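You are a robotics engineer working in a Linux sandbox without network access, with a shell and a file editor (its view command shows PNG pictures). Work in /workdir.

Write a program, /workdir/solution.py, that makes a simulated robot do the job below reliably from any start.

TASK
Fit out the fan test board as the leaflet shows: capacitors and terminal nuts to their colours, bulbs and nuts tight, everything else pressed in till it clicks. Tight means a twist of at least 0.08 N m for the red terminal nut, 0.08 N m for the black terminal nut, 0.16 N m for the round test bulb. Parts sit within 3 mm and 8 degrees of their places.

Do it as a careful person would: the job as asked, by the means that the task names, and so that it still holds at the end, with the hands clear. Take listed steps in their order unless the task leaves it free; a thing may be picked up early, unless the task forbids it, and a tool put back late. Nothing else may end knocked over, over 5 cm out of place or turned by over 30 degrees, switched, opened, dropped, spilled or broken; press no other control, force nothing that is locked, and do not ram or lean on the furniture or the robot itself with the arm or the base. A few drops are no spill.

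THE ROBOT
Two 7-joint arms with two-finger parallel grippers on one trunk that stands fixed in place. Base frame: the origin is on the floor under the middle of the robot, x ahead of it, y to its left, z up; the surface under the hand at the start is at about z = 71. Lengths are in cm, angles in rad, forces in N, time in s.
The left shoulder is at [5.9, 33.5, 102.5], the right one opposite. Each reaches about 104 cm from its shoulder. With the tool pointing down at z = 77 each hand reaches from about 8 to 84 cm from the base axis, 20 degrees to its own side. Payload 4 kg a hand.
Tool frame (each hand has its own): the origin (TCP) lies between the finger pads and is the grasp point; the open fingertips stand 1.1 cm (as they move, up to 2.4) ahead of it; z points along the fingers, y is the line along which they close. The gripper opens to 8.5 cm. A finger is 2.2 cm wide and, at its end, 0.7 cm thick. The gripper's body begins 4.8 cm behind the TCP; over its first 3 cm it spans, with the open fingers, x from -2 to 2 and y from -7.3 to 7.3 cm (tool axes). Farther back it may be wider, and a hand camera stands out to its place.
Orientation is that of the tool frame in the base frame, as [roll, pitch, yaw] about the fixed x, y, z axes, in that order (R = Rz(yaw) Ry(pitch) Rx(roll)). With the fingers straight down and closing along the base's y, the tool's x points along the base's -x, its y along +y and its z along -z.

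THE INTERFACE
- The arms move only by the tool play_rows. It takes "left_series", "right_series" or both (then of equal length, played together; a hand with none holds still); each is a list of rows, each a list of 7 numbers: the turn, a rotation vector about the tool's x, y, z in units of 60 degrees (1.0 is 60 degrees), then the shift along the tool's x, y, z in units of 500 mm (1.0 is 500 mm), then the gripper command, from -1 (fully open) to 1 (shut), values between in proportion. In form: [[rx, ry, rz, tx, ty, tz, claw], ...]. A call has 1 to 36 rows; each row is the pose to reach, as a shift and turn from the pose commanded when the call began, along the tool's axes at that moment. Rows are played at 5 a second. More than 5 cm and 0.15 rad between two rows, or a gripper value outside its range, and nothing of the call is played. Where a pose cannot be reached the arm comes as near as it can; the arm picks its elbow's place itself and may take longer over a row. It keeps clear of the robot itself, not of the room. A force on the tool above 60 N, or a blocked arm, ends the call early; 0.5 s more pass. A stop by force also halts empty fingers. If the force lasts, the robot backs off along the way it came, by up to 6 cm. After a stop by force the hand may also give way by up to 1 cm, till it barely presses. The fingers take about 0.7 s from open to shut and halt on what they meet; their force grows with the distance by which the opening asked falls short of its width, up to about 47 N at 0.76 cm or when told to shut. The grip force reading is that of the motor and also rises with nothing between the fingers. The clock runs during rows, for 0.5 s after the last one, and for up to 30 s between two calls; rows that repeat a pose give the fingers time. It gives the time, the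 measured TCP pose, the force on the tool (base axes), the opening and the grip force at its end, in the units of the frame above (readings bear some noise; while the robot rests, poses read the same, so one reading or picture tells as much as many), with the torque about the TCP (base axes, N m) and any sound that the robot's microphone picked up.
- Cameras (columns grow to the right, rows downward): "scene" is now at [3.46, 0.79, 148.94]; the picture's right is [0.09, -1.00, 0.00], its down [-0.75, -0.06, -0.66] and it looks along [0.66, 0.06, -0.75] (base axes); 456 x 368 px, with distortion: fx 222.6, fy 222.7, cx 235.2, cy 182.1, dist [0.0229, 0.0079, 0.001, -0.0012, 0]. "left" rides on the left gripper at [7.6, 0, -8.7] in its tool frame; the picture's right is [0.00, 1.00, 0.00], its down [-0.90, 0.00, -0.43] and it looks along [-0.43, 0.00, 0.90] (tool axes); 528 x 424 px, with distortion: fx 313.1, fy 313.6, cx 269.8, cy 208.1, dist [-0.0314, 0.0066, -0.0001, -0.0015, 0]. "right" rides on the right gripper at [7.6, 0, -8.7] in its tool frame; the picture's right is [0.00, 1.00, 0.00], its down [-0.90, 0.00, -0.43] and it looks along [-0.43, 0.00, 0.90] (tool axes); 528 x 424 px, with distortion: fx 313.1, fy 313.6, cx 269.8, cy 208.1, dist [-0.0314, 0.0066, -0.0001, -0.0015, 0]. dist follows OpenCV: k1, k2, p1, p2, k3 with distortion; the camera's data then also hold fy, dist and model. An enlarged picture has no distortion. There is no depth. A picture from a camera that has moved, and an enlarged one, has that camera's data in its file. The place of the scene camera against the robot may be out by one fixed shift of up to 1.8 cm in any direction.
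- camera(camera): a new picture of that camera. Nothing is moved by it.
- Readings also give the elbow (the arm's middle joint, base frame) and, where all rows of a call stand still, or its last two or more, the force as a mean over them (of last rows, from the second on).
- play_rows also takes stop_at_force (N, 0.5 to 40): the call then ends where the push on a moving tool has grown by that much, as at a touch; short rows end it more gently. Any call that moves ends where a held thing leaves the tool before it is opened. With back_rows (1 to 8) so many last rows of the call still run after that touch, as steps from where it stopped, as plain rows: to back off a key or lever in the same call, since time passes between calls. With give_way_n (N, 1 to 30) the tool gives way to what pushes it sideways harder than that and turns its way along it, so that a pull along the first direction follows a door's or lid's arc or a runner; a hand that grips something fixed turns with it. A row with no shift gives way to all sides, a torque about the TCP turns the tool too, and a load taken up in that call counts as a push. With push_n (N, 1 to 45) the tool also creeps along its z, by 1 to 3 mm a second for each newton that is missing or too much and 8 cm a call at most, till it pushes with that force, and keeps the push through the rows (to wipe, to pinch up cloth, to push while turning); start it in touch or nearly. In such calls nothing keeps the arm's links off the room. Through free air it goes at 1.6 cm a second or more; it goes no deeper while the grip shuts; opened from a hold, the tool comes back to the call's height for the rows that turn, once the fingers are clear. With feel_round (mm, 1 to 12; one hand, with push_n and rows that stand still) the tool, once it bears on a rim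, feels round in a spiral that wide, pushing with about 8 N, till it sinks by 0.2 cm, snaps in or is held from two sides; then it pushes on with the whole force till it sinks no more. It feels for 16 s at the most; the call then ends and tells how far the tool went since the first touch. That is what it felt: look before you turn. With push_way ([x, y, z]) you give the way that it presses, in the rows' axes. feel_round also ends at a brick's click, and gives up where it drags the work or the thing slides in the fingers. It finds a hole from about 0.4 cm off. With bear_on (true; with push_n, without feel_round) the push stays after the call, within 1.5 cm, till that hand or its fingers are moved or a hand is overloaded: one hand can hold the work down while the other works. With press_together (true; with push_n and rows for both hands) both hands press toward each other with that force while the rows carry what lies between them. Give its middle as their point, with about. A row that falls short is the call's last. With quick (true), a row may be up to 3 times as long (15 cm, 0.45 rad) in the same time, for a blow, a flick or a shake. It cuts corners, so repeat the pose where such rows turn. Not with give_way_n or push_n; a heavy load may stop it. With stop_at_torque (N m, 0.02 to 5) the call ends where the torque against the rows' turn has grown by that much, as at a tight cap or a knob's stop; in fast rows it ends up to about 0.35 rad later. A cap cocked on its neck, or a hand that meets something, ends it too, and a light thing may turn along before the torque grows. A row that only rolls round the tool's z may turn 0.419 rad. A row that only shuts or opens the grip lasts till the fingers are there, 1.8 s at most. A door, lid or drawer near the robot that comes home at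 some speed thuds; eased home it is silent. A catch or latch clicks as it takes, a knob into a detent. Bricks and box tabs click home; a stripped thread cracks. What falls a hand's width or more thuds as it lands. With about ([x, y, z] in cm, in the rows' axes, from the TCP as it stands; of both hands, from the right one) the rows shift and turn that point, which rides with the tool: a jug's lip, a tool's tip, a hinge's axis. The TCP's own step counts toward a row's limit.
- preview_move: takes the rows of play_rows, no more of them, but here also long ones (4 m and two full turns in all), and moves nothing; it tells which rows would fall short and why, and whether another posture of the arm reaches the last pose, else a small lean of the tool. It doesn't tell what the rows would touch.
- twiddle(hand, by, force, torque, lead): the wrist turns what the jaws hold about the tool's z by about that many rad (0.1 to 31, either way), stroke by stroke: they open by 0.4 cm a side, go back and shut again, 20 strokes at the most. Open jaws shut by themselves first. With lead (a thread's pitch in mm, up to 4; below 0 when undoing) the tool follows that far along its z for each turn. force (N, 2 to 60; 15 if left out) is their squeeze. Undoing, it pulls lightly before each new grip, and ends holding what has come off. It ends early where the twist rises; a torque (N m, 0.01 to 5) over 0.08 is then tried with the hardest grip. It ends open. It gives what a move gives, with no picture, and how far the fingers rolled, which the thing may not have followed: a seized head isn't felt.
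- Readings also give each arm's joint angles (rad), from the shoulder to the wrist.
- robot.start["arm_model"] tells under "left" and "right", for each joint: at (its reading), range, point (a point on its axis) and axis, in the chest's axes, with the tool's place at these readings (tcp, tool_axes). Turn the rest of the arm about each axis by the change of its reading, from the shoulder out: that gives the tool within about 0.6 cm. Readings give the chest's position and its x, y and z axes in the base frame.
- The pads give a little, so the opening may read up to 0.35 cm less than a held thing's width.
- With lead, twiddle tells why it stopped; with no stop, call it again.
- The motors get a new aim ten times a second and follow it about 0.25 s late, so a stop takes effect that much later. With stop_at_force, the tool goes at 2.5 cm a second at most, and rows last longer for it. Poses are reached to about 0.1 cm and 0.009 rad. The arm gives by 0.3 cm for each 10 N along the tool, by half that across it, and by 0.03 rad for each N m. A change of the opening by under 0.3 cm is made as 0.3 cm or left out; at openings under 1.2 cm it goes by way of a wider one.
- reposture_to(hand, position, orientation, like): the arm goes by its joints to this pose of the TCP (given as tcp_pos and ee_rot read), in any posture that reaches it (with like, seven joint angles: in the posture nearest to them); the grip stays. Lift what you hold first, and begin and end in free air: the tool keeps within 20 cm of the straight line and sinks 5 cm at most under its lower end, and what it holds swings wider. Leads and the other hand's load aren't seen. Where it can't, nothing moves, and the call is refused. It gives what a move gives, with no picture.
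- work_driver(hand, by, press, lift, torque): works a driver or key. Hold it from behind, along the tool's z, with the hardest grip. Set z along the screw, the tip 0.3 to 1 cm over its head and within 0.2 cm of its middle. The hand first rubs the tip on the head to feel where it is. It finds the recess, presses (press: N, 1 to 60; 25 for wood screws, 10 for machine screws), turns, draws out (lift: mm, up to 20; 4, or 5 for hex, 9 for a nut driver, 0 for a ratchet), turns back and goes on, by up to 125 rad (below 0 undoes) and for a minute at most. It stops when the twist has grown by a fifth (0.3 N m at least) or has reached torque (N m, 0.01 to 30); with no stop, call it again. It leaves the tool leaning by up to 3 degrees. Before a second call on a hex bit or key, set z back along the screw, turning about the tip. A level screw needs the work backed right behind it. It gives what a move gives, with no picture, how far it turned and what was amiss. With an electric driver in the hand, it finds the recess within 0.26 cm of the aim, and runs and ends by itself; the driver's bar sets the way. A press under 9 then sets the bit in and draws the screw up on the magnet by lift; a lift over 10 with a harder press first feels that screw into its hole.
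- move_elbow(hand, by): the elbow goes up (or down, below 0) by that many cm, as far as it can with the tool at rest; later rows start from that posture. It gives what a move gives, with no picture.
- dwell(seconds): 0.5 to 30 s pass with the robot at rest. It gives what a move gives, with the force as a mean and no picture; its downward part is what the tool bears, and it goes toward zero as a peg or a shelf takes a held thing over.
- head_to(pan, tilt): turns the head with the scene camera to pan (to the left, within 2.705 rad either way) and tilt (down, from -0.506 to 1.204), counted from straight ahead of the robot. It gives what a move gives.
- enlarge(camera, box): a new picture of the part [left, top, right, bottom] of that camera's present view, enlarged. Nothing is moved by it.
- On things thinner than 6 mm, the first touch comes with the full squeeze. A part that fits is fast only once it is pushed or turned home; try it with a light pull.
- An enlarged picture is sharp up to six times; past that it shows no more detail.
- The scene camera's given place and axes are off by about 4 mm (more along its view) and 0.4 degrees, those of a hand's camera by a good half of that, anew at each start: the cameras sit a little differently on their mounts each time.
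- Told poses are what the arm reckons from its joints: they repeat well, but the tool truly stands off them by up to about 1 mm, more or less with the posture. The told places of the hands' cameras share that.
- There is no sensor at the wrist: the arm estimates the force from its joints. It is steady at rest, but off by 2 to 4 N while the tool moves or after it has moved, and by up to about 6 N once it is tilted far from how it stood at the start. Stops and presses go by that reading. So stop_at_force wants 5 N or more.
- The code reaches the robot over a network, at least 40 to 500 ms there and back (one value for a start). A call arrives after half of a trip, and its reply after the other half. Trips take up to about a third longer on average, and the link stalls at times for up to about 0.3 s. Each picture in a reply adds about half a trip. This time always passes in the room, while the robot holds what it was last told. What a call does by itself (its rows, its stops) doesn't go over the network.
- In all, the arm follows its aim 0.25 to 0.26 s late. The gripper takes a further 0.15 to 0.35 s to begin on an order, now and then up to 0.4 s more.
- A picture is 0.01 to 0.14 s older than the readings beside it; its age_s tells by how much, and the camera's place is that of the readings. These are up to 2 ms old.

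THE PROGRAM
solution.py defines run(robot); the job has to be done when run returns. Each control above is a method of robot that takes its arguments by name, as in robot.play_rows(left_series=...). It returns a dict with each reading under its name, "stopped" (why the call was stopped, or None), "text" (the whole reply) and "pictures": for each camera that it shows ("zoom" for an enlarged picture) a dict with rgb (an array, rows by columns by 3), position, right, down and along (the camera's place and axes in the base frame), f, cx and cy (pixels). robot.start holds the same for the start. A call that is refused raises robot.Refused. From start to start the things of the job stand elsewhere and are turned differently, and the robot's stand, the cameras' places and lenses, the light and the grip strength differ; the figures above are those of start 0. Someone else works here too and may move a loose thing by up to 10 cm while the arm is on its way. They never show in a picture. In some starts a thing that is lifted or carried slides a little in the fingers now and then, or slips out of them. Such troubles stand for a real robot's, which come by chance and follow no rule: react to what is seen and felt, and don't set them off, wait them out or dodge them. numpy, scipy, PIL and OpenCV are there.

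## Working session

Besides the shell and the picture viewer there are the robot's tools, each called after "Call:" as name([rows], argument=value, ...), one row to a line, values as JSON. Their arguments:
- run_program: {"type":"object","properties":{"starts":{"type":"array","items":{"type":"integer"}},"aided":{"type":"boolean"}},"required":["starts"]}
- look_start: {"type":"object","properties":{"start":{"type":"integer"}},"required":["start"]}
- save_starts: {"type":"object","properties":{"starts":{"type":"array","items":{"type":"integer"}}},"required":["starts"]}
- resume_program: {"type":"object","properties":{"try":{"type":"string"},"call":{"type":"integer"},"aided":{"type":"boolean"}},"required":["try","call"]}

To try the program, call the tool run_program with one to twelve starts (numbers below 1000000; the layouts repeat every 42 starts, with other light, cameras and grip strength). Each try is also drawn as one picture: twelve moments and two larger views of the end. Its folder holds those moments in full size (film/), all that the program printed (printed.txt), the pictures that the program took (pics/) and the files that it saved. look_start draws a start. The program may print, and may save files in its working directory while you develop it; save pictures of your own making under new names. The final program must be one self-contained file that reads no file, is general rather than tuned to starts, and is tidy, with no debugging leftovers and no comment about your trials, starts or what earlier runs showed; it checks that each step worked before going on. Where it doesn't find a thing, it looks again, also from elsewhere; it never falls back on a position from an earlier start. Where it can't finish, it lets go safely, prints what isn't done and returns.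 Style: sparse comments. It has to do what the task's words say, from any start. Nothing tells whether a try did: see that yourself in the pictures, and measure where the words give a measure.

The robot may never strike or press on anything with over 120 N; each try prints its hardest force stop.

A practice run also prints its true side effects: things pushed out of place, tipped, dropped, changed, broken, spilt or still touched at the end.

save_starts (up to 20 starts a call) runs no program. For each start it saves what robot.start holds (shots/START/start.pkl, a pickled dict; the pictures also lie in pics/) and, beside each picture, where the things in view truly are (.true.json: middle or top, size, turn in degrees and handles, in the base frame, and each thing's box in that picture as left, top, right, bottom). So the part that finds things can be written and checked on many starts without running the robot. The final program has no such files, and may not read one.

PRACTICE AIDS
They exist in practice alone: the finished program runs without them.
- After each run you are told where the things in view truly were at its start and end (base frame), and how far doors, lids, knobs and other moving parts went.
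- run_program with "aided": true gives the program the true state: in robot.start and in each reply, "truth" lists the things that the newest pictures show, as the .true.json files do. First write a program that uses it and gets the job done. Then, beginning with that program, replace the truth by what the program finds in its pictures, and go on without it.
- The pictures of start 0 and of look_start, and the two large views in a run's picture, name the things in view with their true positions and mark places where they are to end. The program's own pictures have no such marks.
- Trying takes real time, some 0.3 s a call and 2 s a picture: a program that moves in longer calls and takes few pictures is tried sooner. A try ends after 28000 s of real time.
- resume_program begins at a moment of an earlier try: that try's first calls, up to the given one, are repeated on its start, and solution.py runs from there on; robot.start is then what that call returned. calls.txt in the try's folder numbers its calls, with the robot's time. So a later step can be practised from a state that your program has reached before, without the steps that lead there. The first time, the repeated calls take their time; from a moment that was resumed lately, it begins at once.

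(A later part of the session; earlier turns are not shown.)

```bash
cd /workdir; cat dev/f_plan.py
```

```text
# ---------------------------------------------------------------- grasps and routes

@functools.lru_cache(None)
def hand_cloud(width, slack):
    """Points on the hand when its fingers stand slack off a part of this width; the coarsest come first."""
    corners, rest = [], []
    boxes = hand_boxes(width + 2 * slack)
    for k, (size, centre, R) in enumerate(boxes + hand_boxes(width)[0:12:6]):
        finger, pad = k < 12 or k >= len(boxes), k % 6 < 2 and k < 12 or k >= len(boxes)
        half = size / 2 + (0 if pad else 0.15 if finger else 0.5)
        counts = np.ceil(2 * half / (0.45 if pad else 1.1 if finger else 2.6)).astype(int) + 1
        steps = np.array(list(itertools.product(*[np.linspace(-1, 1, n) for n in counts])))
        outer = (np.abs(steps) == 1).sum(1)
        P = centre + steps * half @ R.T
        shown = (P[:, 2] > -21) & (P[:, 2] > -0.5 if k >= len(boxes) else True)
        corners.append(P[shown & (outer == 3)])
        rest.append(P[shown & (outer < 3) & (outer >= (2 if finger else 1))])
    return np.float32(np.vstack(corners + rest))


def hand_distance(width, P):
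    """How far the points, given in the tool frame, keep from the hand."""
    P = np.float32(P)
    P[..., 1] = np.abs(P[..., 1])
    return np.min([(np.abs((P - np.float32(c)) @ np.float32(R)) - np.float32(size / 2)).max(-1).min(-1)
                   for size, c, R in hand_boxes(width)[6:]], 0)


class Relief:
    """A height map of the bench, also grown sideways by some margins."""

    CELL, SIZE = 0.1, np.array([800, 1300])
    MARGINS = ((0.1, 0.12, np.inf), (0.3, 0.2, 1.2), (0.55, 0.25, 0.35))

    def __init__(self, bench, *skip):
        self.corner = bench.origin[:2, 3] - (32, 62)
        self.top = np.full(self.SIZE, bench.table, np.float32)
        for shape, T in bench.things(*skip):
            for planes, corners in zip(shape.hulls, shape.corners):
                V, n = (apply(T, corners)[:, :2] - self.corner) / self.CELL, planes[:, :3] @ T[:3, :3].T
                low, high = (np.int32(v).clip(0, self.SIZE - 1) for v in (V.min(0), V.max(0) + 2))
                x, y = (self.corner[k] + self.CELL * np.arange(low[k], high[k]) - T[k, 3] for k in (0, 1))
                roof, floor = np.full((2, len(x), len(y)), 999.0) * [[[1]], [[-1]]]
                for (a, b, c), d in zip(n, planes[:, 3]):
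                    z = T[2, 3] - (a * x[:, None] + b * y + d) / (c if abs(c) > 1e-4 else 1e-4)
                    np.minimum(roof, z, roof) if c > -1e-4 else np.maximum(floor, z, floor)
                cells = self.top[low[0]:high[0], low[1]:high[1]]
                np.maximum(cells, np.where(roof >= floor, roof, 0), cells, casting="unsafe")
        self.layers = [cv2.dilate(self.top, cv2.getStructuringElement(cv2.MORPH_ELLIPSE, (2 * round(r / self.CELL) + 1,) * 2))
                       for r, _, _ in self.MARGINS]
        self.wide = cv2.dilate(self.top, np.ones((31, 31), np.uint8))

    def cells(self, P):
        i, j = (np.int32((P[..., k] - np.float32(self.corner[k])) / self.CELL + 0.5).clip(0, self.SIZE[k] - 1) for k in (0, 1))
        return i * int(self.SIZE[1]) + j

    def crowding(self, T, cloud):
        """The cost of how near the cloud comes to things at each pose; infinite if it touches."""
        cost = np.zeros(len(T))
        for k in range(0, len(T), 400):
            P = apply(np.float32(T[k:k + 400]), cloud)
            cells = self.cells(P)
            for layer, (_, above, price) in reversed(list(zip(self.layers, self.MARGINS))):
                cost[k:k + 400][(P[..., 2] < layer.take(cells) + above).any(1)] = price
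        return cost

    def lift(self, T, cloud, room=1.5):
        """How far each pose has to rise to pass over everything with room to spare."""
        P = apply(np.float32(T), cloud)
        return (self.wide.take(self.cells(P)) + room - P[..., 2]).max(-1).clip(0)


class Grasps:
    """Tool poses in a part's frame, with the width between the pads and how poor each hold is."""

    def __init__(self, G, width, flaw):
        self.G, self.width, self.flaw = (np.array(a, float) for a in (G, width, flaw))

    def __getitem__(self, k):
        return Grasps(self.G[k], self.width[k], self.flaw[k])

    def __len__(self):
        return len(self.G)


# Per pair of faces: closing axis, width, height of their middle, half extents, least share under the pads, flaw.
JAWS = {"rocker": [(EX, 4.0, 1.3, (0, 1.05, 1.25), 0, 0), (EY, 2.2, 1.3, (1.95, 0, 1.25), 0, 0),
                   (EZ, 3.1, 1.55, (1.0, 0.8, 0), 0.6, 2.5)],
        "regulator": [(EX, 4.0, 1.3, (0, 2.15, 1.25), 0, 0), (EY, 4.4, 1.3, (1.95, 0, 1.25), 0, 0)],
        "knob": [(EY, 2.54, 0.85, (0, 0, 0.75), 0.5, 0), (EZ, 1.8, 0.9, (0.8, 0.8, 0), 0.5, 1)],
        "lens": [(EY, 1.7, 1.5, (0, 0, 0.5), 0.6, 0), (EY, 1.2, 0.5, (0, 0, 0.4), 0.6, 0.3),
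                 (EZ, 2.6, 1.3, (0.3, 0.3, 0), 0.8, 2.5)],
        "capacitor": [(EY, 2.4, 2.2, (0, 0, 2.2), 0.2, 0), (EZ, 4.6, 2.3, (0.8, 0.8, 0), 0.6, 1)],
        "fuse": [(EX, 4.6, 0.7, (0, 0.7, 0.4), 0.6, 0), (EY, 2.0, 0.7, (2.0, 0, 0.4), 0.3, 0),
                 (EY, 1.2, 1.75, (1.4, 0, 0.35), 0.45, 0.6), (EZ, 3.5, 0.65, (1.1, 0.3, 0), 0.8, 3.5)],
        "link": [(EX, 3.2, 1.1, (0, 0.45, 0.85), 0.45, 0), (EY, 1.4, 1.1, (1.35, 0, 0.85), 0.25, 0),
                 (EZ, 3.5, 0.45, (1.0, 0.3, 0), 0.9, 3.5)],
        "nut": [(EY, 2.44, 0.8, (0, 0, 0.8), 0.45, 0), (EZ, 1.6, 0.8, (0.8, 0.8, 0), 0.5, 1)],
        "bulb": [(EY, 4.5, 5.35, (0.7, 0, 0.7), 1, 0), (EY, 2.6, 1.4, (0, 0, 0.9), 0.6, 0)]}


@functools.lru_cache(None)
def grasps_of(family):
    shape, found = next(k.shape for k in KINDS.values() if k.family == family), []
    for axis, width, height, half, least, flaw in JAWS[family]:
        patch = np.unique(np.array(list(itertools.product(np.linspace(-1, 1, 13), repeat=3))) * half, axis=0)
        tip, own = fingertip(width), []
        fingers = np.array(list(itertools.product(np.linspace(-1.2, 1.2, 9), (width / 2, -width / 2),
                                                  tip + 0.1 - np.arange(0, 4, 0.3))))
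        fingers = np.vstack([fingers, hand_cloud(width, 0.0)[:120]])
        for a in np.arange(0, 360, 15) * DEG:
            R = frame(about(axis, a) @ (EX if axis is EZ else -EZ), axis)
            u, _, v = (patch @ R).T
            for depth, aside in itertools.product((0.35, 0.6, 0.85, 1.1, 1.4, 1.8, 2.3), np.arange(-3, 4) * 0.45):
                within = np.abs(u - aside) < 1.06
                front = v[within].min(initial=9) + depth
                under = within & (v < front)
                if under.mean() >= max(least, 0.01) and front < v.max() + 0.9:
                    G = pose(R, height * EZ + R @ (aside, 0, front - tip))
                    if shape.distance(apply(G, fingers)).min() > -0.04:
                        off = 0.3 * abs(u[under].mean() - aside) + 0.1 * abs(aside) + 0.15 / (front - v[under].mean())
                        own.append((G, np.hypot(u[under].std(), v[under].std()), off + 1.2 * (depth < 0.5)))
        firmest = min(0.7, max(o[1] for o in own))
        found += [(G, width, flaw + off + 2 * max(0, 1 - firm / firmest) ** 2) for G, firm, off in own]
    return Grasps(*zip(*found))


def single(grasp):
    return Grasps([grasp.G], [grasp.width], [grasp.flaw])


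class Step:
    """A move with a part: what to do, by which arm, with which grasp, where; and the cost of its whole route."""

    def __init__(self, cost=np.inf, action=None, arm=None, grasp=None, T=None, slack=0.5):
        self.cost, self.arm, self.grasp, self.T, self.slack = cost, arm, grasp, T, slack
        self.action = action if np.isfinite(cost) else None

    def __lt__(self, other):
        return self.cost < other.cost


GAZE = np.array([-0.43, 0, 0.903])
HANDOVER, SET_DOWN = 2.2, 2.6


def straight_up(T):
    """The way out from between a tool's fingers that is nearest to upward."""
    y = T[..., :3, 1]
    return unit(EZ - y * y[..., 2:])


def hold_costs(arm, relief, poses, grasps, lean=50, care=1.0, slacks=(0.5, 0.3, 0.17)):
    """The cost of each grasp on the part at each pose, and the slack that the fingers may have there."""
    T = poses[:, None] @ grasps.G
    tilt, slant = np.arccos(-T[..., 2, 2].clip(-1, 1)) / DEG, np.arccos(-(T[..., 2, :3] @ GAZE).clip(-1, 1)) / DEG
    cost = grasps.flaw + care * (0.6 * (tilt / 40) ** 2 + 0.5 * ((slant - 40).clip(0) / 25) ** 2) + 4 * T[..., 2, 1] ** 2
    cost[(tilt > lean) | (np.abs(T[..., 2, 1]) > 0.55)] = np.inf
    slack, use = np.zeros(cost.shape), np.isfinite(cost)
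    if use.any():
        strain = arm.link.solve(T[use])[1]
        cost[use] += np.where(strain < 0.85, 1.3 * strain ** 2, np.inf)
    for width in np.unique(grasps.width):
        use = np.isfinite(cost) & (grasps.width == width)
        U, crowd, room = T[use], np.full(use.sum(), np.inf), np.zeros(use.sum())
        for k, s in enumerate(slacks):
            cloud, todo = hand_cloud(width, s), np.nonzero(crowd > 0.7 * k * k)[0]
            todo = todo[np.isfinite(relief.crowding(U[todo], cloud[:160]))]
            price = relief.crowding(U[todo], cloud) + 0.7 * k * k
            aslant = np.abs(U[todo, 2, 1]) > 0.1
            above = U[todo[aslant]]
            above[:, :3, 3] += 1.2 * straight_up(above)
            price[aslant] += relief.crowding(above, cloud)
            better = price < crowd[todo]
            crowd[todo[better]], room[todo[better]] = price[better], s
        cost[use] += crowd
        slack[use] = room
    return cost, slack


def relay(kind, givers, giving, takers, taking):
    """The cheapest way to pass the part between two hands: the cost, the giver's index and the taker's grasp."""
    twins = kind.twins[::6] if kind.round else kind.twins
    i, j = (np.argsort(c)[:n][np.isfinite(np.sort(c)[:n])] for c, n in ((giving, 90), (taking, 90)))
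    i, j, k = (a.ravel() for a in np.meshgrid(i, j, np.arange(len(twins))))
    offset = inv(givers.G[i]) @ twins[k] @ takers.G[j]
    apart = np.arccos(offset[:, 2, 2].clip(-1, 1)) / DEG
    bound = giving[i] + taking[j] + HANDOVER + ((apart - 115) / 70) ** 2
    order = np.array([n for n in np.argsort(bound) if apart[n] > 74], int)
    best = np.inf, None, None
    for batch in np.split(order, np.arange(250, len(order), 250)):
        if not len(batch) or bound[batch[0]] > best[0] - 0.1:
            break
        for a, b in set(zip(givers.width[i[batch]], takers.width[j[batch]])):
            n, cloud = batch[(givers.width[i[batch]] == a) & (takers.width[j[batch]] == b)], hand_cloud(b, 0.45)
            n = n[hand_distance(a, apply(offset[n], cloud[:160])) > 0.2][:40]
            if len(n):
                room = np.minimum(hand_distance(a, apply(offset[n], cloud)),
                                  hand_distance(a + 0.8, apply(offset[n], hand_cloud(b, 0.0))) + 0.1)
                cost = np.where(room > 0.2, bound[n] + 3 * (0.6 - room).clip(0), np.inf)
                m = n[cost.argmin()]
                if cost.min() < best[0]:
                    best = cost.min(), i[m], Grasps(twins[k[m]] @ takers.G[j[m]], b, takers.flaw[j[m]])
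    return best


class Planner:
    """Finds the cheapest route for a part: straight in, through the other hand, or by way of a free spot."""

    def __init__(self, arms, bench, part, job, *without):
        self.arms, self.bench, self.part, self.kind, self.job = arms, bench, part, part.kind, job
        self.relief, self.grasps, self.ends = Relief(bench, part, *without), grasps_of(part.kind.family), {}
        self.here = next((arm.T for arm in arms if arm.part is part), part.T)[:3, 3]
        for bad in part.bad_holds:
            alike = (self.grasps.width == bad.width) & (np.abs(self.grasps.G[:, 2, 2] - bad.G[2, 2]) < 0.25)
            self.grasps = Grasps(self.grasps.G, self.grasps.width, self.grasps.flaw + 0.7 * alike)

    def other(self, arm):
        return self.arms[self.arms[0] is arm]

    def seating(self, arm, grasps):
        """The cost of fitting the part with each grasp, and the best of the poses that come to the same."""
        poses, family = self.bench.board @ self.job.seat @ self.kind.twins, self.kind.family
        cost = hold_costs(arm, self.relief, poses, grasps, 9 if family == "nut" else 47, 2.0, (0.35,))[0]
        pinch = grasps.G[:, :3, 3] + grasps.G[:, :3, 2] * (fingertip(grasps.width) - 0.7)[:, None]
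        cost += grasps.flaw + 0.8 * np.linalg.norm(pinch[:, :2], axis=1)
        if family in ("nut", "bulb"):
            ahead = np.mean([np.roll(cost, k, 0).clip(None, 12) for k in range(7)], 0)
            cost = np.where(np.isfinite(np.roll(cost, 3, 0)), (cost + ahead) / 2, np.inf)
        return cost.min(0), poses[cost.argmin(0)]

    def clearing(self):
        """A level spot on the table or a mat, near the part and with room around it."""
        relief, top = self.relief, self.relief.top
        spots = apply(self.bench.origin, np.array([(x, y, 0) for x in np.arange(-18, 9) for y in np.arange(-44, 45)]))
        steps = cv2.morphologyEx(top, cv2.MORPH_GRADIENT, np.ones((3, 3), np.uint8))
        level, room = (cv2.distanceTransform(np.uint8(free), cv2.DIST_L2, 5).take(relief.cells(spots)) * relief.CELL
                       for free in (steps < 0.2, top < self.bench.table + 1.2))
        cost = (5 * (self.kind.shape.reach + 0.5 - level).clip(0) - room.clip(0, 6.5) + 20 * (room == 0)
                + 0.06 * np.linalg.norm(spots - self.here, axis=1) + 0.2 * (np.abs(spots[:, 0] - 53) - 10).clip(0))
        spots[:, 2] = top.take(relief.cells(spots))
        return spots[cost.argmin()]

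    def resting(self, rest, spot):
        """The part in this rest on the spot, in twelve turns."""
        R, shape = yaws(30) @ rest, self.kind.shape
        return pose(R, spot + EZ * ((shape.middle - shape.points) @ rest[2]).max() - R @ shape.middle)

    def seat_costs(self):
        return {arm: self.seating(arm, self.grasps)[0] for arm in self.arms}

    def stands(self):
        """Where the part may be stood upright, and the cost of going on from there."""
        plate = apply(self.bench.board, np.array([-6.8, -2.5, 0]))
        is_free = np.ptp(self.relief.top.take(self.relief.cells(grid(plate, self.kind.shape.reach + 0.7, 0.15)))) < 0.1
        poses = self.resting(UPRIGHT, plate if is_free else self.clearing)
        poses = poses[:12 * (self.kind.family in ("rocker", "regulator", "knob", "capacitor", "nut"))]
        onward = np.full(len(poses), np.inf)
        for arm in self.arms:
            good = np.argsort(self.seat_costs[arm])[:40]
            cost = hold_costs(arm, self.relief, poses, self.grasps[good], slacks=(0.5,))[0] + self.seat_costs[arm][good]
            onward = np.minimum(onward, cost.min(1))
        return poses, SET_DOWN + (np.minimum(onward, np.roll(onward, 6)) if not self.kind.round else
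                                  np.full(len(poses), onward.min(initial=np.inf)))

    def standing(self, arm, grasps):
        poses, onward = self.stands
        if not len(poses):
            return np.full(len(grasps), np.inf), np.zeros((len(grasps), 4, 4))
        cost = hold_costs(arm, self.relief, poses, grasps, 47, 1.5, (0.5,))[0] + onward[:, None]
        return cost.min(0), poses[cost.argmin(0)]

    def ending(self, arm):
        """For each grasp, the cost of going on without another handover."""
        if arm not in self.ends:
            cost = self.seat_costs[arm].copy()
            if cost.min() > SET_DOWN + self.seat_costs[self.other(arm)].min() - 1:
                firm = np.nonzero(self.grasps.flaw < 0.8)[0]
                cost[firm] = np.minimum(cost[firm], self.standing(arm, self.grasps[firm])[0])
            self.ends[arm] = cost
        return self.ends[arm]

    def onward(self, arm, grasps, costs):
        """Of these grasps at these costs, the one with the cheapest route: its index and the step that follows."""
        other = self.other(arm)
        cost, poses = self.seating(arm, grasps)
        k = (cost + costs).argmin()
        best = Step(cost[k] + costs[k], "insert", arm, grasps[k], poses[k]), k
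        if best[0].cost > costs.min() + SET_DOWN + 0.5:
            cost, poses = self.standing(arm, grasps)
            k = (cost + costs).argmin()
            best = min(best, (Step(cost[k] + costs[k], "set down", arm, grasps[k], poses[k]), k))
        if best[0].cost > costs.min() + HANDOVER + 0.5:
            cost, k, taken = relay(self.kind, grasps, costs, self.grasps, self.ending(other))
            best = min(best, (Step(cost, "hand over", other, taken), k))
        if best[0].cost > costs.min() + 2 * HANDOVER + self.ending(arm).min() + 1.5:
            level = np.round(self.grasps.G[:, 2, 2], 2)
            middle = [np.where((level == z) & (self.grasps.width == w), self.grasps.flaw, np.inf).argmin()
                      for z in (1, 0.87, 0.5, 0) for w in np.unique(self.grasps.width)]
            for m in set(middle):
                between_hands = self.grasps[[m]]
                cost, k, taken = relay(self.kind, grasps, costs, between_hands, between_hands.flaw)
                if cost + HANDOVER < best[0].cost:
                    cost = relay(self.kind, between_hands, np.array([cost]), self.grasps, self.ending(arm))[0]
                    best = min(best, (Step(cost, "hand over", other, taken), k))
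        return best

    def picks(self, arm, T):
        """The ways for an arm to take the part where it lies."""
        if self.kind.round and abs(T[2, 2]) < 0.995:
            T = pose(frame(T[:3, 2], np.cross(EZ, T[:3, 2])), T[:3, 3])
        poses = T @ self.kind.twins
        cost, slack = hold_costs(arm, self.relief, poses, self.grasps)
        twin = cost.argmin(0)
        cost, slack = cost.min(0), slack[twin, np.arange(len(twin))]
        use = np.argsort(cost)[:min(150, np.isfinite(cost).sum())]
        return self.grasps[use], cost[use], poses[twin[use]], slack[use]

    def from_rest(self, T):
        best = Step()
        for arm in self.arms:
            grasps, costs, poses, slack = self.picks(arm, T)
            if len(costs) and costs.min() < best.cost:
                step, k = self.onward(arm, grasps, costs)
                if step < best:
                    best = Step(step.cost, "pick", arm, grasps[k], poses[k], slack[k])
        return best

    def from_hand(self, arm):
        """The next step with the held part; a grasp that is nearly as planned goes on as planned."""
        step = self.onward(arm, single(arm.grasp), np.zeros(1))[0]
        if np.all(np.less(gap(arm.grasp.G, arm.planned.G), (0.35, 0.12))):
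            planned = self.onward(arm, single(arm.planned), np.full(1, 1.5))[0] if step.cost > HANDOVER else step
            step = min(step, planned)
        return step

    def aside(self, arm, grasp):
        """How to put the part down out of the way, in whichever rest is easiest."""
        poses = []
        for rest in self.kind.rests:
            spun = rest @ yaws(5 if self.kind.round else 180)
            poses.append(self.resting(spun[(spun[:, 2] @ grasp.G[:3, 2]).argmin()], self.clearing))
        if self.kind.name == "bulb":
            holders = [self.bench.mats["left"] @ shift(*at, self.kind.in_holder) for at in HOLDERS["bulb"]]
            poses += [T @ self.kind.twins for T in holders
                      if self.relief.top.take(self.relief.cells(T[:3, 3])) < T[2, 3] + 3]
        poses = np.vstack(poses)
        cost = hold_costs(arm, self.relief, poses, single(grasp), 60, slacks=(0.5,))[0][:, 0]
        return Step(cost.min(), "set down", arm, grasp, poses[cost.argmin()])

    def to_clearing(self):
        """How to take the part only to put it down elsewhere."""
        best = Step()
        for arm in self.arms:
            grasps, costs, poses, slack = self.picks(arm, self.part.T)
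            for k in range(min(5, len(costs))):
                cost = costs[k] + self.aside(arm, grasps[k]).cost
                best = min(best, Step(cost, "shift", arm, grasps[k], poses[k], slack[k]))
        return best

    def nudge(self):
        """A push with shut fingers that slides the part free: the arm, where the tool starts, and its way."""
        T, shape, crowded = self.part.T, self.kind.shape, Relief(self.bench)
        skin, tip = apply(T, shape.skin[:, :3]), Grasps([shift(z=-fingertip(0))], [0], [0])
        best = np.inf, None, None, None

        def caught(way):
            return (skin[:, 2] < self.relief.top.take(self.relief.cells(skin + way)) - 0.25).sum()

        for heading, arm in itertools.product(yaws(22.5), self.arms):
            lean = unit(np.cross(self.part.centre - arm.link.shoulder, EZ))
            R = (about(lean, np.array([0, 20, 35]) * DEG)[:, None] @ heading @ yaws(90) @ FINGERS_DOWN).reshape(-1, 3, 3)
            places = np.array(list(itertools.product(-np.arange(1, 5, 0.25), (0, -0.6, 0.6), (-0.45, 0.1))))
            starts = pose(R, (self.part.centre + places @ heading.T)[:, None]).reshape(-1, 4, 4)
            cost = hold_costs(arm, crowded, starts, tip, slacks=(0.0,))[0][:, 0]
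            cost += np.repeat(np.abs(places) @ (1, 1, 0) + places[:, 2], len(R))
            start = starts[cost.argmin()] @ tip.G[0]
            for far in (1.0, 2.0, 3.2):
                ways = np.outer(np.arange(0.2, far + 0.3, 0.2), heading[:, 0])
                if (cost.min() > best[0] or not np.isfinite(cost.min()) or max(map(caught, ways)) > caught(0) + 1
                        or np.isinf(self.relief.crowding(start + pose(None, ways) - np.eye(4), hand_cloud(0, 0.0))).any()):
                    break
                after = min(self.picks(a, moved(T, far * heading[:, 0]))[1].min(initial=8) for a in self.arms)
                best = min(best, (cost.min() + after + 0.3 * far, arm, start, ways[-1]), key=lambda plan: plan[0])
        return best[1:]

    def meeting(self, giver, held, taker, taken):
        """Where to hold the part so that the other hand can take it."""
        zs = held.G[:3, 2], taken.G[:3, 2]
        own = frame(zs[0] - zs[1], zs[0] + zs[1] + 1e-3 * held.G[:3, 0])
        lines = [about(EZ, a * DEG) @ about(EX, b * DEG) @ EY * -giver.link.side for a in (-30, 0, 30) for b in (-20, 0, 20)]
        R = (np.array([frame(line, -EZ) for line in lines])[:, None] @ yaws(20)).reshape(-1, 3, 3) @ own.T
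        R = R[np.maximum(R[:, 2] @ zs[0], R[:, 2] @ zs[1]) < 0.15]
        spots = apply(self.bench.origin, np.array([(x, y, 4) for x in (-9, -2) for y in (-23, -11, 0, 11, 23)]))
        T = pose(R, spots[:, None] - R @ self.kind.shape.middle).reshape(-1, 4, 4)
        hands = (giver, held, (0, 7)), (taker, taken, (0, 13))

        def strain(T):
            worst = np.array([arm.link.solve(T @ g.G @ shift(z=-back))[1] for arm, g, backs in hands for back in backs])
            return np.where(worst.max(0) < 0.85, (worst ** 2).sum(0), np.inf)

        T = T[np.argsort(strain(T))[:200]]
        T[:, 2, 3] += np.max([self.relief.lift(T @ g.G @ shift(z=-back), hand_cloud(float(g.width), 0.5))
                              for _, g, backs in hands for back in backs], 0)
        centre = apply(T, self.kind.shape.middle[None])[:, 0]
        below = self.relief.top.take(self.relief.cells(centre))
        cost = strain(T) + 0.06 * (centre[:, 2] - below) + 0.4 * (below > self.bench.table + 3)
        return T[cost.argmin()] if np.isfinite(cost.min()) else None


def centred(width, z, tilts):
    """Tool poses that pinch a part's axis at height z from above, leaning by each of the tilts."""
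    R = about(EY, np.array(tilts) * DEG) @ FINGERS_DOWN
    return Grasps(pose(R, z * EZ - R[:, :, 2] * (fingertip(width) - 1.1)), np.full(len(R), width), np.zeros(len(R)))


TURNING = {"nut": centred(2.48, 1.4, [0]), "bulb": centred(4.5, 5.35, [0, 15, -15, 30, -30, 45, -45])}


def strokes(arm, relief, T, grasps, slack):
    """The handiest stroke that screws in a part standing at T: its cost, the grasp, and the part's first and last turn."""
    poses = T @ pose(about(EZ, -np.arange(24) * 15 * DEG))
    cost, best = hold_costs(arm, relief, poses, grasps, 47, 1.0, (slack,))[0], (np.inf, None, 0, 0)
    for k in range(len(grasps)):
        wrist = arm.link.solve(poses @ grasps.G[k])[0][:, 6]
        for first in range(24):
            run = (first + np.arange(21)) % 24
            fine = np.isfinite(cost[run, k]) & (np.abs(np.diff(wrist[run], prepend=wrist[first])) < 1)
            for n in range(3, np.argmin([*fine, False]) + 1):
                price = cost[run[:n], k].max() + 14 / n
                if price < best[0]:
                    best = price, grasps[k], -first * 15 * DEG, -(first + n - 1) * 15 * DEG
    return best


class Job:
    """A place on the board and its kind of part. The heights are those of the part's foot: when it is home,
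    when it meets the rim, and how far below that it has surely entered. A thread has a pitch and a run in rad."""

    def __init__(self, name, x, y, home, rim, entry, pitch=0.0, run=0.0):
        self.kind, self.seat, self.pitch, self.run = KINDS[name], shift(x, y, home), pitch, run
        self.depth, self.entry = rim - home, entry
        self.part, self.done, self.proud, self.turned = None, False, 0.0, 0.0

    def takes(self, part, board):
        """Whether the part stands in this place."""
        T = inv(board @ self.seat) @ part.T
        return part.kind is self.kind and np.hypot(*T[:2, 3]) < 0.6 and -0.6 < T[2, 3] < self.depth + 0.6 and T[2, 2] > 0.9

    def receive(self, part, board):
        self.proud, self.turned = float(np.clip((inv(board @ self.seat) @ part.T)[2, 3], 0, self.depth)), 0.0
        self.part, part.bay, part.held = part, self.seat, False

    def __str__(self):
        return f"{self.kind.name} at ({self.seat[0, 3]:.1f}, {self.seat[1, 3]:.1f}) on the board"


def jobs():
    """The steps of the leaflet, in order."""
    return [*[Job("rocker", 0, y, -1.1, 0, 0.3) for y in BAYS],
            Job("regulator", 0, 11.2, -1.1, 0, 0.3),
            Job("knob", 0, 11.2, 1.6, 2.7, 0.5),
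            Job("lens", 0, 5, -1.0, 0, 0.45),
            *[Job(c + " capacitor", ROW, y, 0.1, 1.4, 0.5) for c, y in zip(RING_COLOURS, BAYS)],
            *[Job("fuse", -ROW, y, 1.4, 2.5, 0.3) for y in FUSE_BAYS],
            *[Job("link", -ROW, y, 0.25, 1.3, 0.5) for y in BAYS[:2]],
            *[Job(c + " nut", -ROW, y, 0.55, 1.8, 0.3, 0.12, 35) for c, y in TERMINALS.items()],
            *[Job("bulb", ROW, y, 0.8, 2.95, 0.85, 0.36, 17) for y in SOCKETS]]
```

```bash
cd /workdir; sed -n 1,330p dev/g_job.py
```

```text
# ---------------------------------------------------------------- the job

# Per side, from the board's middle: where the camera stands, what it looks at, and how the hand is turned.
SURVEY = {"right": [((-20, -30, 32), (-9, -30), 0), ((-4, -42, 32), (-7, -32), 0), ((3, -40, 32), (11, -32), 0),
                    ((-8, -32, 32), (11, -30), 0), ((1, -20, 32), (10, -28), 0), ((1, -26, 32), (-7, -28), 0),
                    ((-12, -12, 32), (-11, -18), 0), ((-8, -8, 32), (0, 0), 70), ((-3, -2, 19), (-1, -6), 85),
                    ((-8, -2, 32), (0, 0), -70), ((-3, -8, 19), (-1, -4), -85)],
          "left": [((-20, 30, 32), (-9, 30), 0), ((-4, 42, 32), (-7, 32), 0), ((-4, 38, 32), (6, 32), 0),
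                   ((2, 22, 32), (5, 30), 0), ((1, 26, 32), (-7, 28), 0), ((-10, 24, 32), (4, 30), 0),
                   ((-12, 12, 32), (-11, 18), 0), ((-8, 8, 32), (0, 0), -70), ((-3, -2, 19), (-1, 2), -85),
                   ((-8, 2, 32), (0, 0), 70), ((-3, 4, 19), (-1, 0), 85)]}
STOCK = {"right": list(KINDS)[:8], "left": list(KINDS)[8:]}


def squeeze(kind, width):
    """The opening to ask for: shut, but gentle on glass."""
    return width - 0.6 if kind.name == "bulb" and width > 4 else 0.0


def on_table(T):
    """The board's pose, level and standing on the table."""
    return pose(frame(EZ, T[:3, 1]), (*T[:2, 3], TABLE_HEIGHT + BOARD_HEIGHT))


def swivel(T, axis, by, sink=0.0, step=0.12):
    """Poses that turn the tool clockwise about an upright axis and lower it by sink."""
    n, pivot = int(abs(by) / step) + 1, pose(None, axis)
    return [pivot @ pose(about(EZ, -by * k / n), -EZ * sink * k / n) @ inv(pivot) @ T for k in range(1, n + 1)]


class Fitter:
    def __init__(self, robot):
        self.robot, self.jobs, self.readings = robot, jobs(), dict(robot.start, clicked=False)
        self.arms = [Arm(robot, side, self.readings) for side in ("left", "right")]
        self.bench = Bench([job.kind.name for job in self.jobs])

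    @property
    def clicked(self):
        return self.readings["clicked"]

    def other(self, arm):
        return self.arms[self.arms[0] is arm]

    def go(self, arm, goal, relief, opening=None, needed=True):
        """Takes an arm to the goal, with the other one out of its way unless that holds a part."""
        if not self.other(arm).part:
            self.other(arm).park(relief)
        if opening is not None:
            arm.rise(relief)
            arm.opening = opening
        if not arm.travel(goal, relief) and needed:
            raise Setback(f"the {arm.side} arm does not reach its goal")

    def view_from(self, arm, eye, target, relief, roll=0):
        self.go(arm, arm.viewpoint(eye, target, relief, roll), relief, needed=False)
        return arm.view()

    # ------------------------------------------------------------ finding things

    def find_board(self):
        """Finds the board roughly with the head's camera."""
        picture, (pan, tilt) = self.robot.start["pictures"]["scene"], self.robot.start["head pan, tilt"]
        best = 0, None
        for aside in (0, 0.3, -0.3, 0.6, -0.6):
            found = locate(BOARD, "plate", on_table(shift(62, 0)), [View(picture)], 24, 12)
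            best = max(best, found, key=lambda f: f[0])
            note('board', found[0], found[1][:3, 3])  #D
            if best[0] > 0.15:
                break
            for arm in self.arms:
                arm.move(moved(arm.T, arm.rest[:3, 3] - arm.T[:3, 3]))
            self.robot.head_to(pan=pan + aside, tilt=tilt)
            picture = self.robot.camera(camera="scene")["pictures"]["scene"]
        if best[0] < 0.08:
            raise Setback("the board is not to be found")
        self.bench.board = self.bench.origin = on_table(best[1])

    def calibrate(self, arm, views):
        """Fits the board together with the error of the camera's mount, and takes the plate as a grey card."""
        before = views[0].T
        board = locate(BOARD, "plate", self.bench.board, [views[k] for k in (6, 7, 9)], 4, 6)[1]
        for spans in ((0.8, 0.6, 0.45, 0.3), (0.3, 0.2, 0.15, 0.1)):
            board = fit(BOARD, on_table(board), views, spans, belief((1, 1, 0.02), (0.001, 0.001, 0.1)), every=2,
                        mount=belief(0.3, 0.004))
        arm.mount = arm.mount @ inv(before) @ views[0].T
        plate = apply(board, BOARD.skin[BOARD.skin[:, 6] == COLOURS.index("plate"), :3])
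        light = np.log(np.vstack([v.colours(plate[v.clear(plate, [])]) for v in views]) + 1)
        arm.balance = np.exp((-0.045, 0, 0.043) - np.median(light - light.mean(1, keepdims=True), 0))
        for view in views:
            view.rgb *= np.float32(arm.balance)
        self.bench.board = self.bench.origin = on_table(board)
        note('calib', arm.side, (inv(before) @ views[0].T)[:3, 3], rotvec((inv(before) @ views[0].T)[:3, :3]) / DEG, board[:3, 3], eul(board), judge(BOARD, board, views))  #D

    def survey(self, arm):
        bench, relief = self.bench, Relief(self.bench)
        views = [self.view_from(arm, apply(bench.origin, np.array(eye)),
                                apply(bench.origin, np.array([*target, -BOARD_HEIGHT])), relief, roll)
                 for eye, target, roll in SURVEY[arm.side]]
        self.calibrate(arm, views)
        beside = bench.origin @ shift(-6.3, 30.5 * arm.link.side, MAT_HEIGHT - BOARD_HEIGHT)
        bench.mats[arm.side] = locate(MATS[arm.side], "mat", beside, views[:6], 6, 12, [(BOARD, bench.board)])[1]
        bench.sort_out(views, bench.origin[:3, 3] + (0, 24 * arm.link.side, 0), 26, STOCK[arm.side], False)
        note('found', *[f'{p.kind.name[:5]}{p.centre.round(1)}{p.score:.2f}' if p.T is not None else p.kind.name + ' MISSING' for p in bench.parts if p.kind.name in STOCK[arm.side]])  #D
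        snap('survey', views[:7], bench.things())  #D

    def take_stock(self):
        if restore(self): return  #D
        self.find_board()
        for arm in reversed(self.arms):
            self.survey(arm)

    def inspect(self, spot, radius):
        """Looks at a patch of the bench from four sides and brings what is known of it up to date."""
        bench, relief = self.bench, Relief(self.bench)
        spot = np.array([*spot[:2], bench.table])
        arm = self.arms[int(spot[1] < 0)]
        arm.rise(relief)
        arm.opening = 8.5
        views = [self.view_from(arm, spot + (x, y, 22 + radius), spot, relief)
                 for x, y in ((-13, 0), (-3, -10), (4, 0), (-3, 10))]
        bench.sort_out(views, spot, radius, KINDS, True)
        note('inspect', spot, 'missing', [p.kind.name for p in bench.parts if p.T is None and p.bay is None])  #D
        snap('inspect', views, bench.things())  #D

    def seek(self, part):
        """Looks for a missing part all over the bench, first where it is likeliest."""
        near = part.last_seen
        if near is None:
            near = apply(self.bench.origin, np.array([0, 28 if part.kind.name in STOCK["left"] else -28, 0]))
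        spots = [apply(self.bench.origin, np.array([x, y, 0])) for x in (-11, 7) for y in (-38, -19, 0, 19, 38)]
        for spot in sorted(spots, key=lambda s: np.linalg.norm(s - near)):
            self.inspect(spot, 13)
            if any(p.kind is part.kind for p in self.bench.loose()):
                return
        raise Missing(f"no {part.kind.name} is to be found")

    def check_grasp(self, arm, margin=5.0):
        """Measures how the part sits in the fingers; tells whether that is much as it was taken to be."""
        part, kind, others, believed = arm.part, arm.part.kind, self.bench.things(), arm.load
        view = arm.view(apply(believed, kind.shape.middle), kind.shape.reach + 0.7)
        found = fit_held(kind, believed, arm.T @ inv(arm.planned.G), arm.T, arm.width, view, others, margin)
        T = right_way_round(part, found, view, others)
        note('  in hand', judge(kind.shape, T, [view], others, kind.colour), np.round(RATIO, 1), (apply(T, kind.shape.middle) - apply(believed, kind.shape.middle)) @ arm.T[:3, :3], (rotvec(T[:3, :3] @ believed[:3, :3].T) @ arm.T[:3, :3] / DEG).round(1), 'SLID' * int(np.any(np.greater(kind.differ(believed, T), (0.17, 0.06)))))  #D
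        snap('hand', [view], [(kind.shape, T)], others)  #D
        arm.grasp = Grasps(inv(T) @ arm.T, arm.grasp.width, arm.grasp.flaw)
        if T is not found:
            arm.planned = arm.grasp
        return np.all(np.less(kind.differ(believed, T), (0.3, 0.1)))

    def check_board(self, arm, job, radius):
        """Measures where the board is, around the job's place and as this camera sees it."""
        bench = self.bench
        held = [(arm.part.shape, arm.load)] if arm.part else []
        view = arm.view(apply(bench.board @ job.seat, job.depth * EZ), radius, held)
        others = bench.things()[1:]
        board = close_fit(BOARD, on_table(bench.board), view, others, belief((1, 1, 0.04), (0.002, 0.002, 0.02)),
                          (0.7, 0.5, 0.35) * (radius > 5))
        score = judge(BOARD, board, [view], others)
        note('  board', score, (board @ job.seat - bench.board @ job.seat)[:3, 3], eul(board)[2])  #D
        snap('board', [view], [(BOARD, board), *held], others)  #D
        if score > 0.15:
            bench.board = board
        elif radius > 5:
            self.find_board_again(arm)

    def find_board_again(self, arm):
        bench, relief, before = self.bench, Relief(self.bench), self.bench.board
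        views = [self.view_from(arm, before[:3, 3] + (-8, y, 36), before[:3, 3], relief) for y in (-6, 6)]
        score, board = locate(BOARD, "plate", on_table(before), views, 13, 30, bench.things()[1:])
        note('  board again', score, board[:3, 3], eul(board))  #D
        if score > 0.15:
            bench.board = on_table(board)
        raise Setback("the board was not where it had been")

    # ------------------------------------------------------------ moving parts

    def shut(self, arm, part, grasp):
        """Closes the fingers on a part; tells whether they found its width."""
        arm.grip(squeeze(part.kind, grasp.width))
        if not -0.4 < arm.width - grasp.width < 0.3:
            note('  BAD WIDTH', arm.width, grasp.width)  #D
            arm.grip(max(arm.width, grasp.width) + 0.6)
            part.bad_holds.append(grasp)
            return False
        arm.part, arm.grasp, arm.planned, part.held = part, grasp, grasp, True
        return True

    def let_go(self, arm, slack=0.4):
        arm.part = None
        arm.grip(arm.width + 2 * slack)

    def draw_out(self, arm):
        arm.move(moved(arm.T, 2.2 * straight_up(arm.T)), 0.6)

    def reach_down(self, arm, goal, relief):
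        """Brings the open fingers down round a part; tells whether nothing was in their way."""
        near = moved(goal, 1.8 * straight_up(goal))
        self.go(arm, moved(near, EZ * max(0.8, relief.lift(near, arm.cloud(), 0.7))), relief)
        return arm.creep(near) and arm.creep(goal, 0.3)

    def pick(self, part, step):
        """Takes a part, unless a close look shows it so far off that the step has to be planned anew."""
        arm, kind, relief, others = step.arm, part.kind, Relief(self.bench), self.bench.things(part)
        opening, watch = step.grasp.width + 2 * step.slack, step.T @ step.grasp.G @ shift(z=-5.5)
        self.go(arm, moved(watch, EZ * relief.lift(watch, hand_cloud(float(step.grasp.width), 0.5))), relief, opening)
        view = arm.view(part.centre, kind.shape.reach + 2)
        T = close_fit(kind.shape, step.T, view, others, belief((0.5, 0.5, 0.07), (0.07, 0.07, 0.3)), (0.45, 0.35, 0.3))
        T = right_way_round(part, T, view, others)
        note('  sees', judge(kind.shape, T, [view], others, kind.colour), np.round(kind.differ(step.T, T), 2))  #D
        snap('pick', [view], [(kind.shape, T)], others)  #D
        if judge(kind.shape, T, [view], others, kind.colour) < max(0.1, DOUBTFUL / (1 + part.setbacks)):
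            part.lose()
            raise Setback(f"the {kind.name} is not where it was")
        part.T = T
        if np.any(np.greater(kind.differ(step.T, T), np.array([0.35, 0.12]) * (0.3 + 1.4 * step.slack))):
            return
        if not (self.reach_down(arm, T @ step.grasp.G, relief) and self.shut(arm, part, step.grasp)):
            self.draw_out(arm)
            part.bad_holds.append(step.grasp)
            part.lose()
            raise Setback(f"the fingers missed the {kind.name}")
        arm.grasp = Grasps(step.grasp.G @ shift(*(inv(T @ step.grasp.G) @ arm.T)[:3, 3] * (1, 0, 1)),
                           step.grasp.width, step.grasp.flaw)
        self.draw_out(arm)
        arm.rise(Relief(self.bench))
        self.check_grasp(arm)

    def hand_over(self, giver, step, planner):
        taker, part, relief = step.arm, giver.part, planner.relief
        spot = planner.meeting(giver, giver.grasp, taker, step.grasp)
        if spot is None:
            part.bad_holds.append(step.grasp)
            raise Setback("the hands cannot meet")
        self.go(giver, spot @ giver.grasp.G, relief)
        if not self.check_grasp(giver):
            return
        self.go(taker, giver.load @ step.grasp.G @ shift(z=-13), relief, step.grasp.width + 0.9)
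        taker.move(giver.load @ step.grasp.G @ shift(z=-5), 2, stop_at_force=10)
        view = taker.view(apply(giver.load, part.shape.middle), part.shape.reach + 1.5, [giver.blind])
        T = close_fit(part.shape, giver.load, view, (), belief((0.15, 0.15, 0.07), 0.015, view.T[:3, :3]), (0.3,))
        note('  taker sees', judge(part.shape, T, [view], (), part.kind.colour), (apply(T, part.shape.middle) - apply(giver.load, part.shape.middle)) @ taker.T[:3, :3])  #D
        snap('taker', [view], [(part.shape, T)])  #D
        goal = (T if judge(part.shape, T, [view], (), part.kind.colour) > 0.2 else giver.load) @ step.grasp.G
        if not (taker.creep(goal @ shift(z=-2)) and taker.creep(goal, 0.3) and self.shut(taker, part, step.grasp)):
            taker.move(goal @ shift(z=-12), 1.5)
            taker.park(relief)
            part.bad_holds.append(step.grasp)
            raise Setback(f"the {taker.side} hand missed the {part.kind.name}")
        self.let_go(giver)
        giver.move(giver.T @ shift(z=-10), 1.2)
        giver.park(relief)
        self.check_grasp(taker)

    def set_down(self, arm, step, relief):
        part = arm.part
        self.go(arm, moved(step.T @ arm.grasp.G, 2.5 * EZ), relief)
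        self.check_grasp(arm)
        if arm.creep(moved(step.T @ arm.grasp.G, 0.5 * EZ)):
            arm.creep(moved(step.T @ arm.grasp.G, -0.6 * EZ), 0.12, 6)
        part.T, part.held = moved(arm.load, EZ * (step.T - arm.load)[2, 3]), False
        self.let_go(arm, 0.5)
        self.draw_out(arm)

    def put_aside(self, arm):
        """Puts the held part down out of the way: in a proper rest if it can, else just as it hangs."""
        part = arm.part
        planner = Planner(self.arms, self.bench, part, None)
        step = planner.aside(arm, arm.grasp)
        plan_note(None, step)  #D
        if step.action:
            return self.set_down(arm, step, planner.relief)
        goal = pose(FINGERS_DOWN, planner.clearing)
        self.go(arm, moved(goal, EZ * planner.relief.lift(goal, arm.cloud())), planner.relief)
        arm.creep(goal, 0.2, 6)
        part.T = arm.load
        part.lose()
        self.let_go(arm, 0.8)
        self.draw_out(arm)

    def nudge(self, part, planner):
        arm, start, way = planner.nudge()
        if arm is None:
            raise Setback(f"there is no way to take the {part.kind.name}")
        note(' > nudge', arm.side, start[:3, 3], way)  #D
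        relief = Relief(self.bench)
        self.go(arm, moved(start, EZ * relief.lift(start, hand_cloud(0, 0.0))), relief, 0.0)
        if arm.creep(start, 0.3):
            arm.creep(moved(start, way), 0.2, 10)
            arm.move(moved(arm.T, -0.4 * unit(way)))
        part.T = moved(part.T, way)
        part.lose()

    # ------------------------------------------------------------ fitting parts

    def height(self, arm, job):
        """How far the held part's foot is above the rim of its place."""
        return (inv(self.bench.board @ job.seat) @ arm.load)[2, 3] - job.depth

    def insert(self, arm, job, step, relief):
        """Starts the held part into its place; tells whether it stayed in the fingers as planned."""
        bench, seat = self.bench, inv(self.bench.board) @ step.T

        def over(height):
            return bench.board @ shift(z=job.depth + height) @ seat @ arm.grasp.G

        self.go(arm, over(2.5 + relief.lift(over(2.5), arm.cloud(), 0.7)), relief)
        if not self.check_grasp(arm):
            return False
        self.check_board(arm, job, 8)
        for attempt in range(3):
            if not arm.creep(over(0.8)):
                break
            if not self.check_grasp(arm, 2.5 if attempt else 5.0):
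                arm.rise(relief)
                return False
            self.check_board(arm, job, 4.5)
            arm.move(over(0.45))
            arm.move(over(0.25))
            note('  aim', (arm.T - over(0.25))[:3, 3], gap(arm.T, over(0.25))[1] / DEG)  #D
            arm.creep(over(-job.depth - 0.2), 0.12)
            note('  TOUCH', job.kind.name, self.height(arm, job), 'of', job.depth, (arm.T - over(0))[:2, 3])  #D
            if self.height(arm, job) > -job.entry:
                arm.push(10, [arm.T] * 5, feel_round=3 + attempt)
                arm.press(3)
                note('  FELT', self.height(arm, job), (arm.T - over(0))[:2, 3])  #D
            if self.height(arm, job) < -job.entry:
                return True
            arm.move(moved(arm.T, 0.5 * EZ))
```

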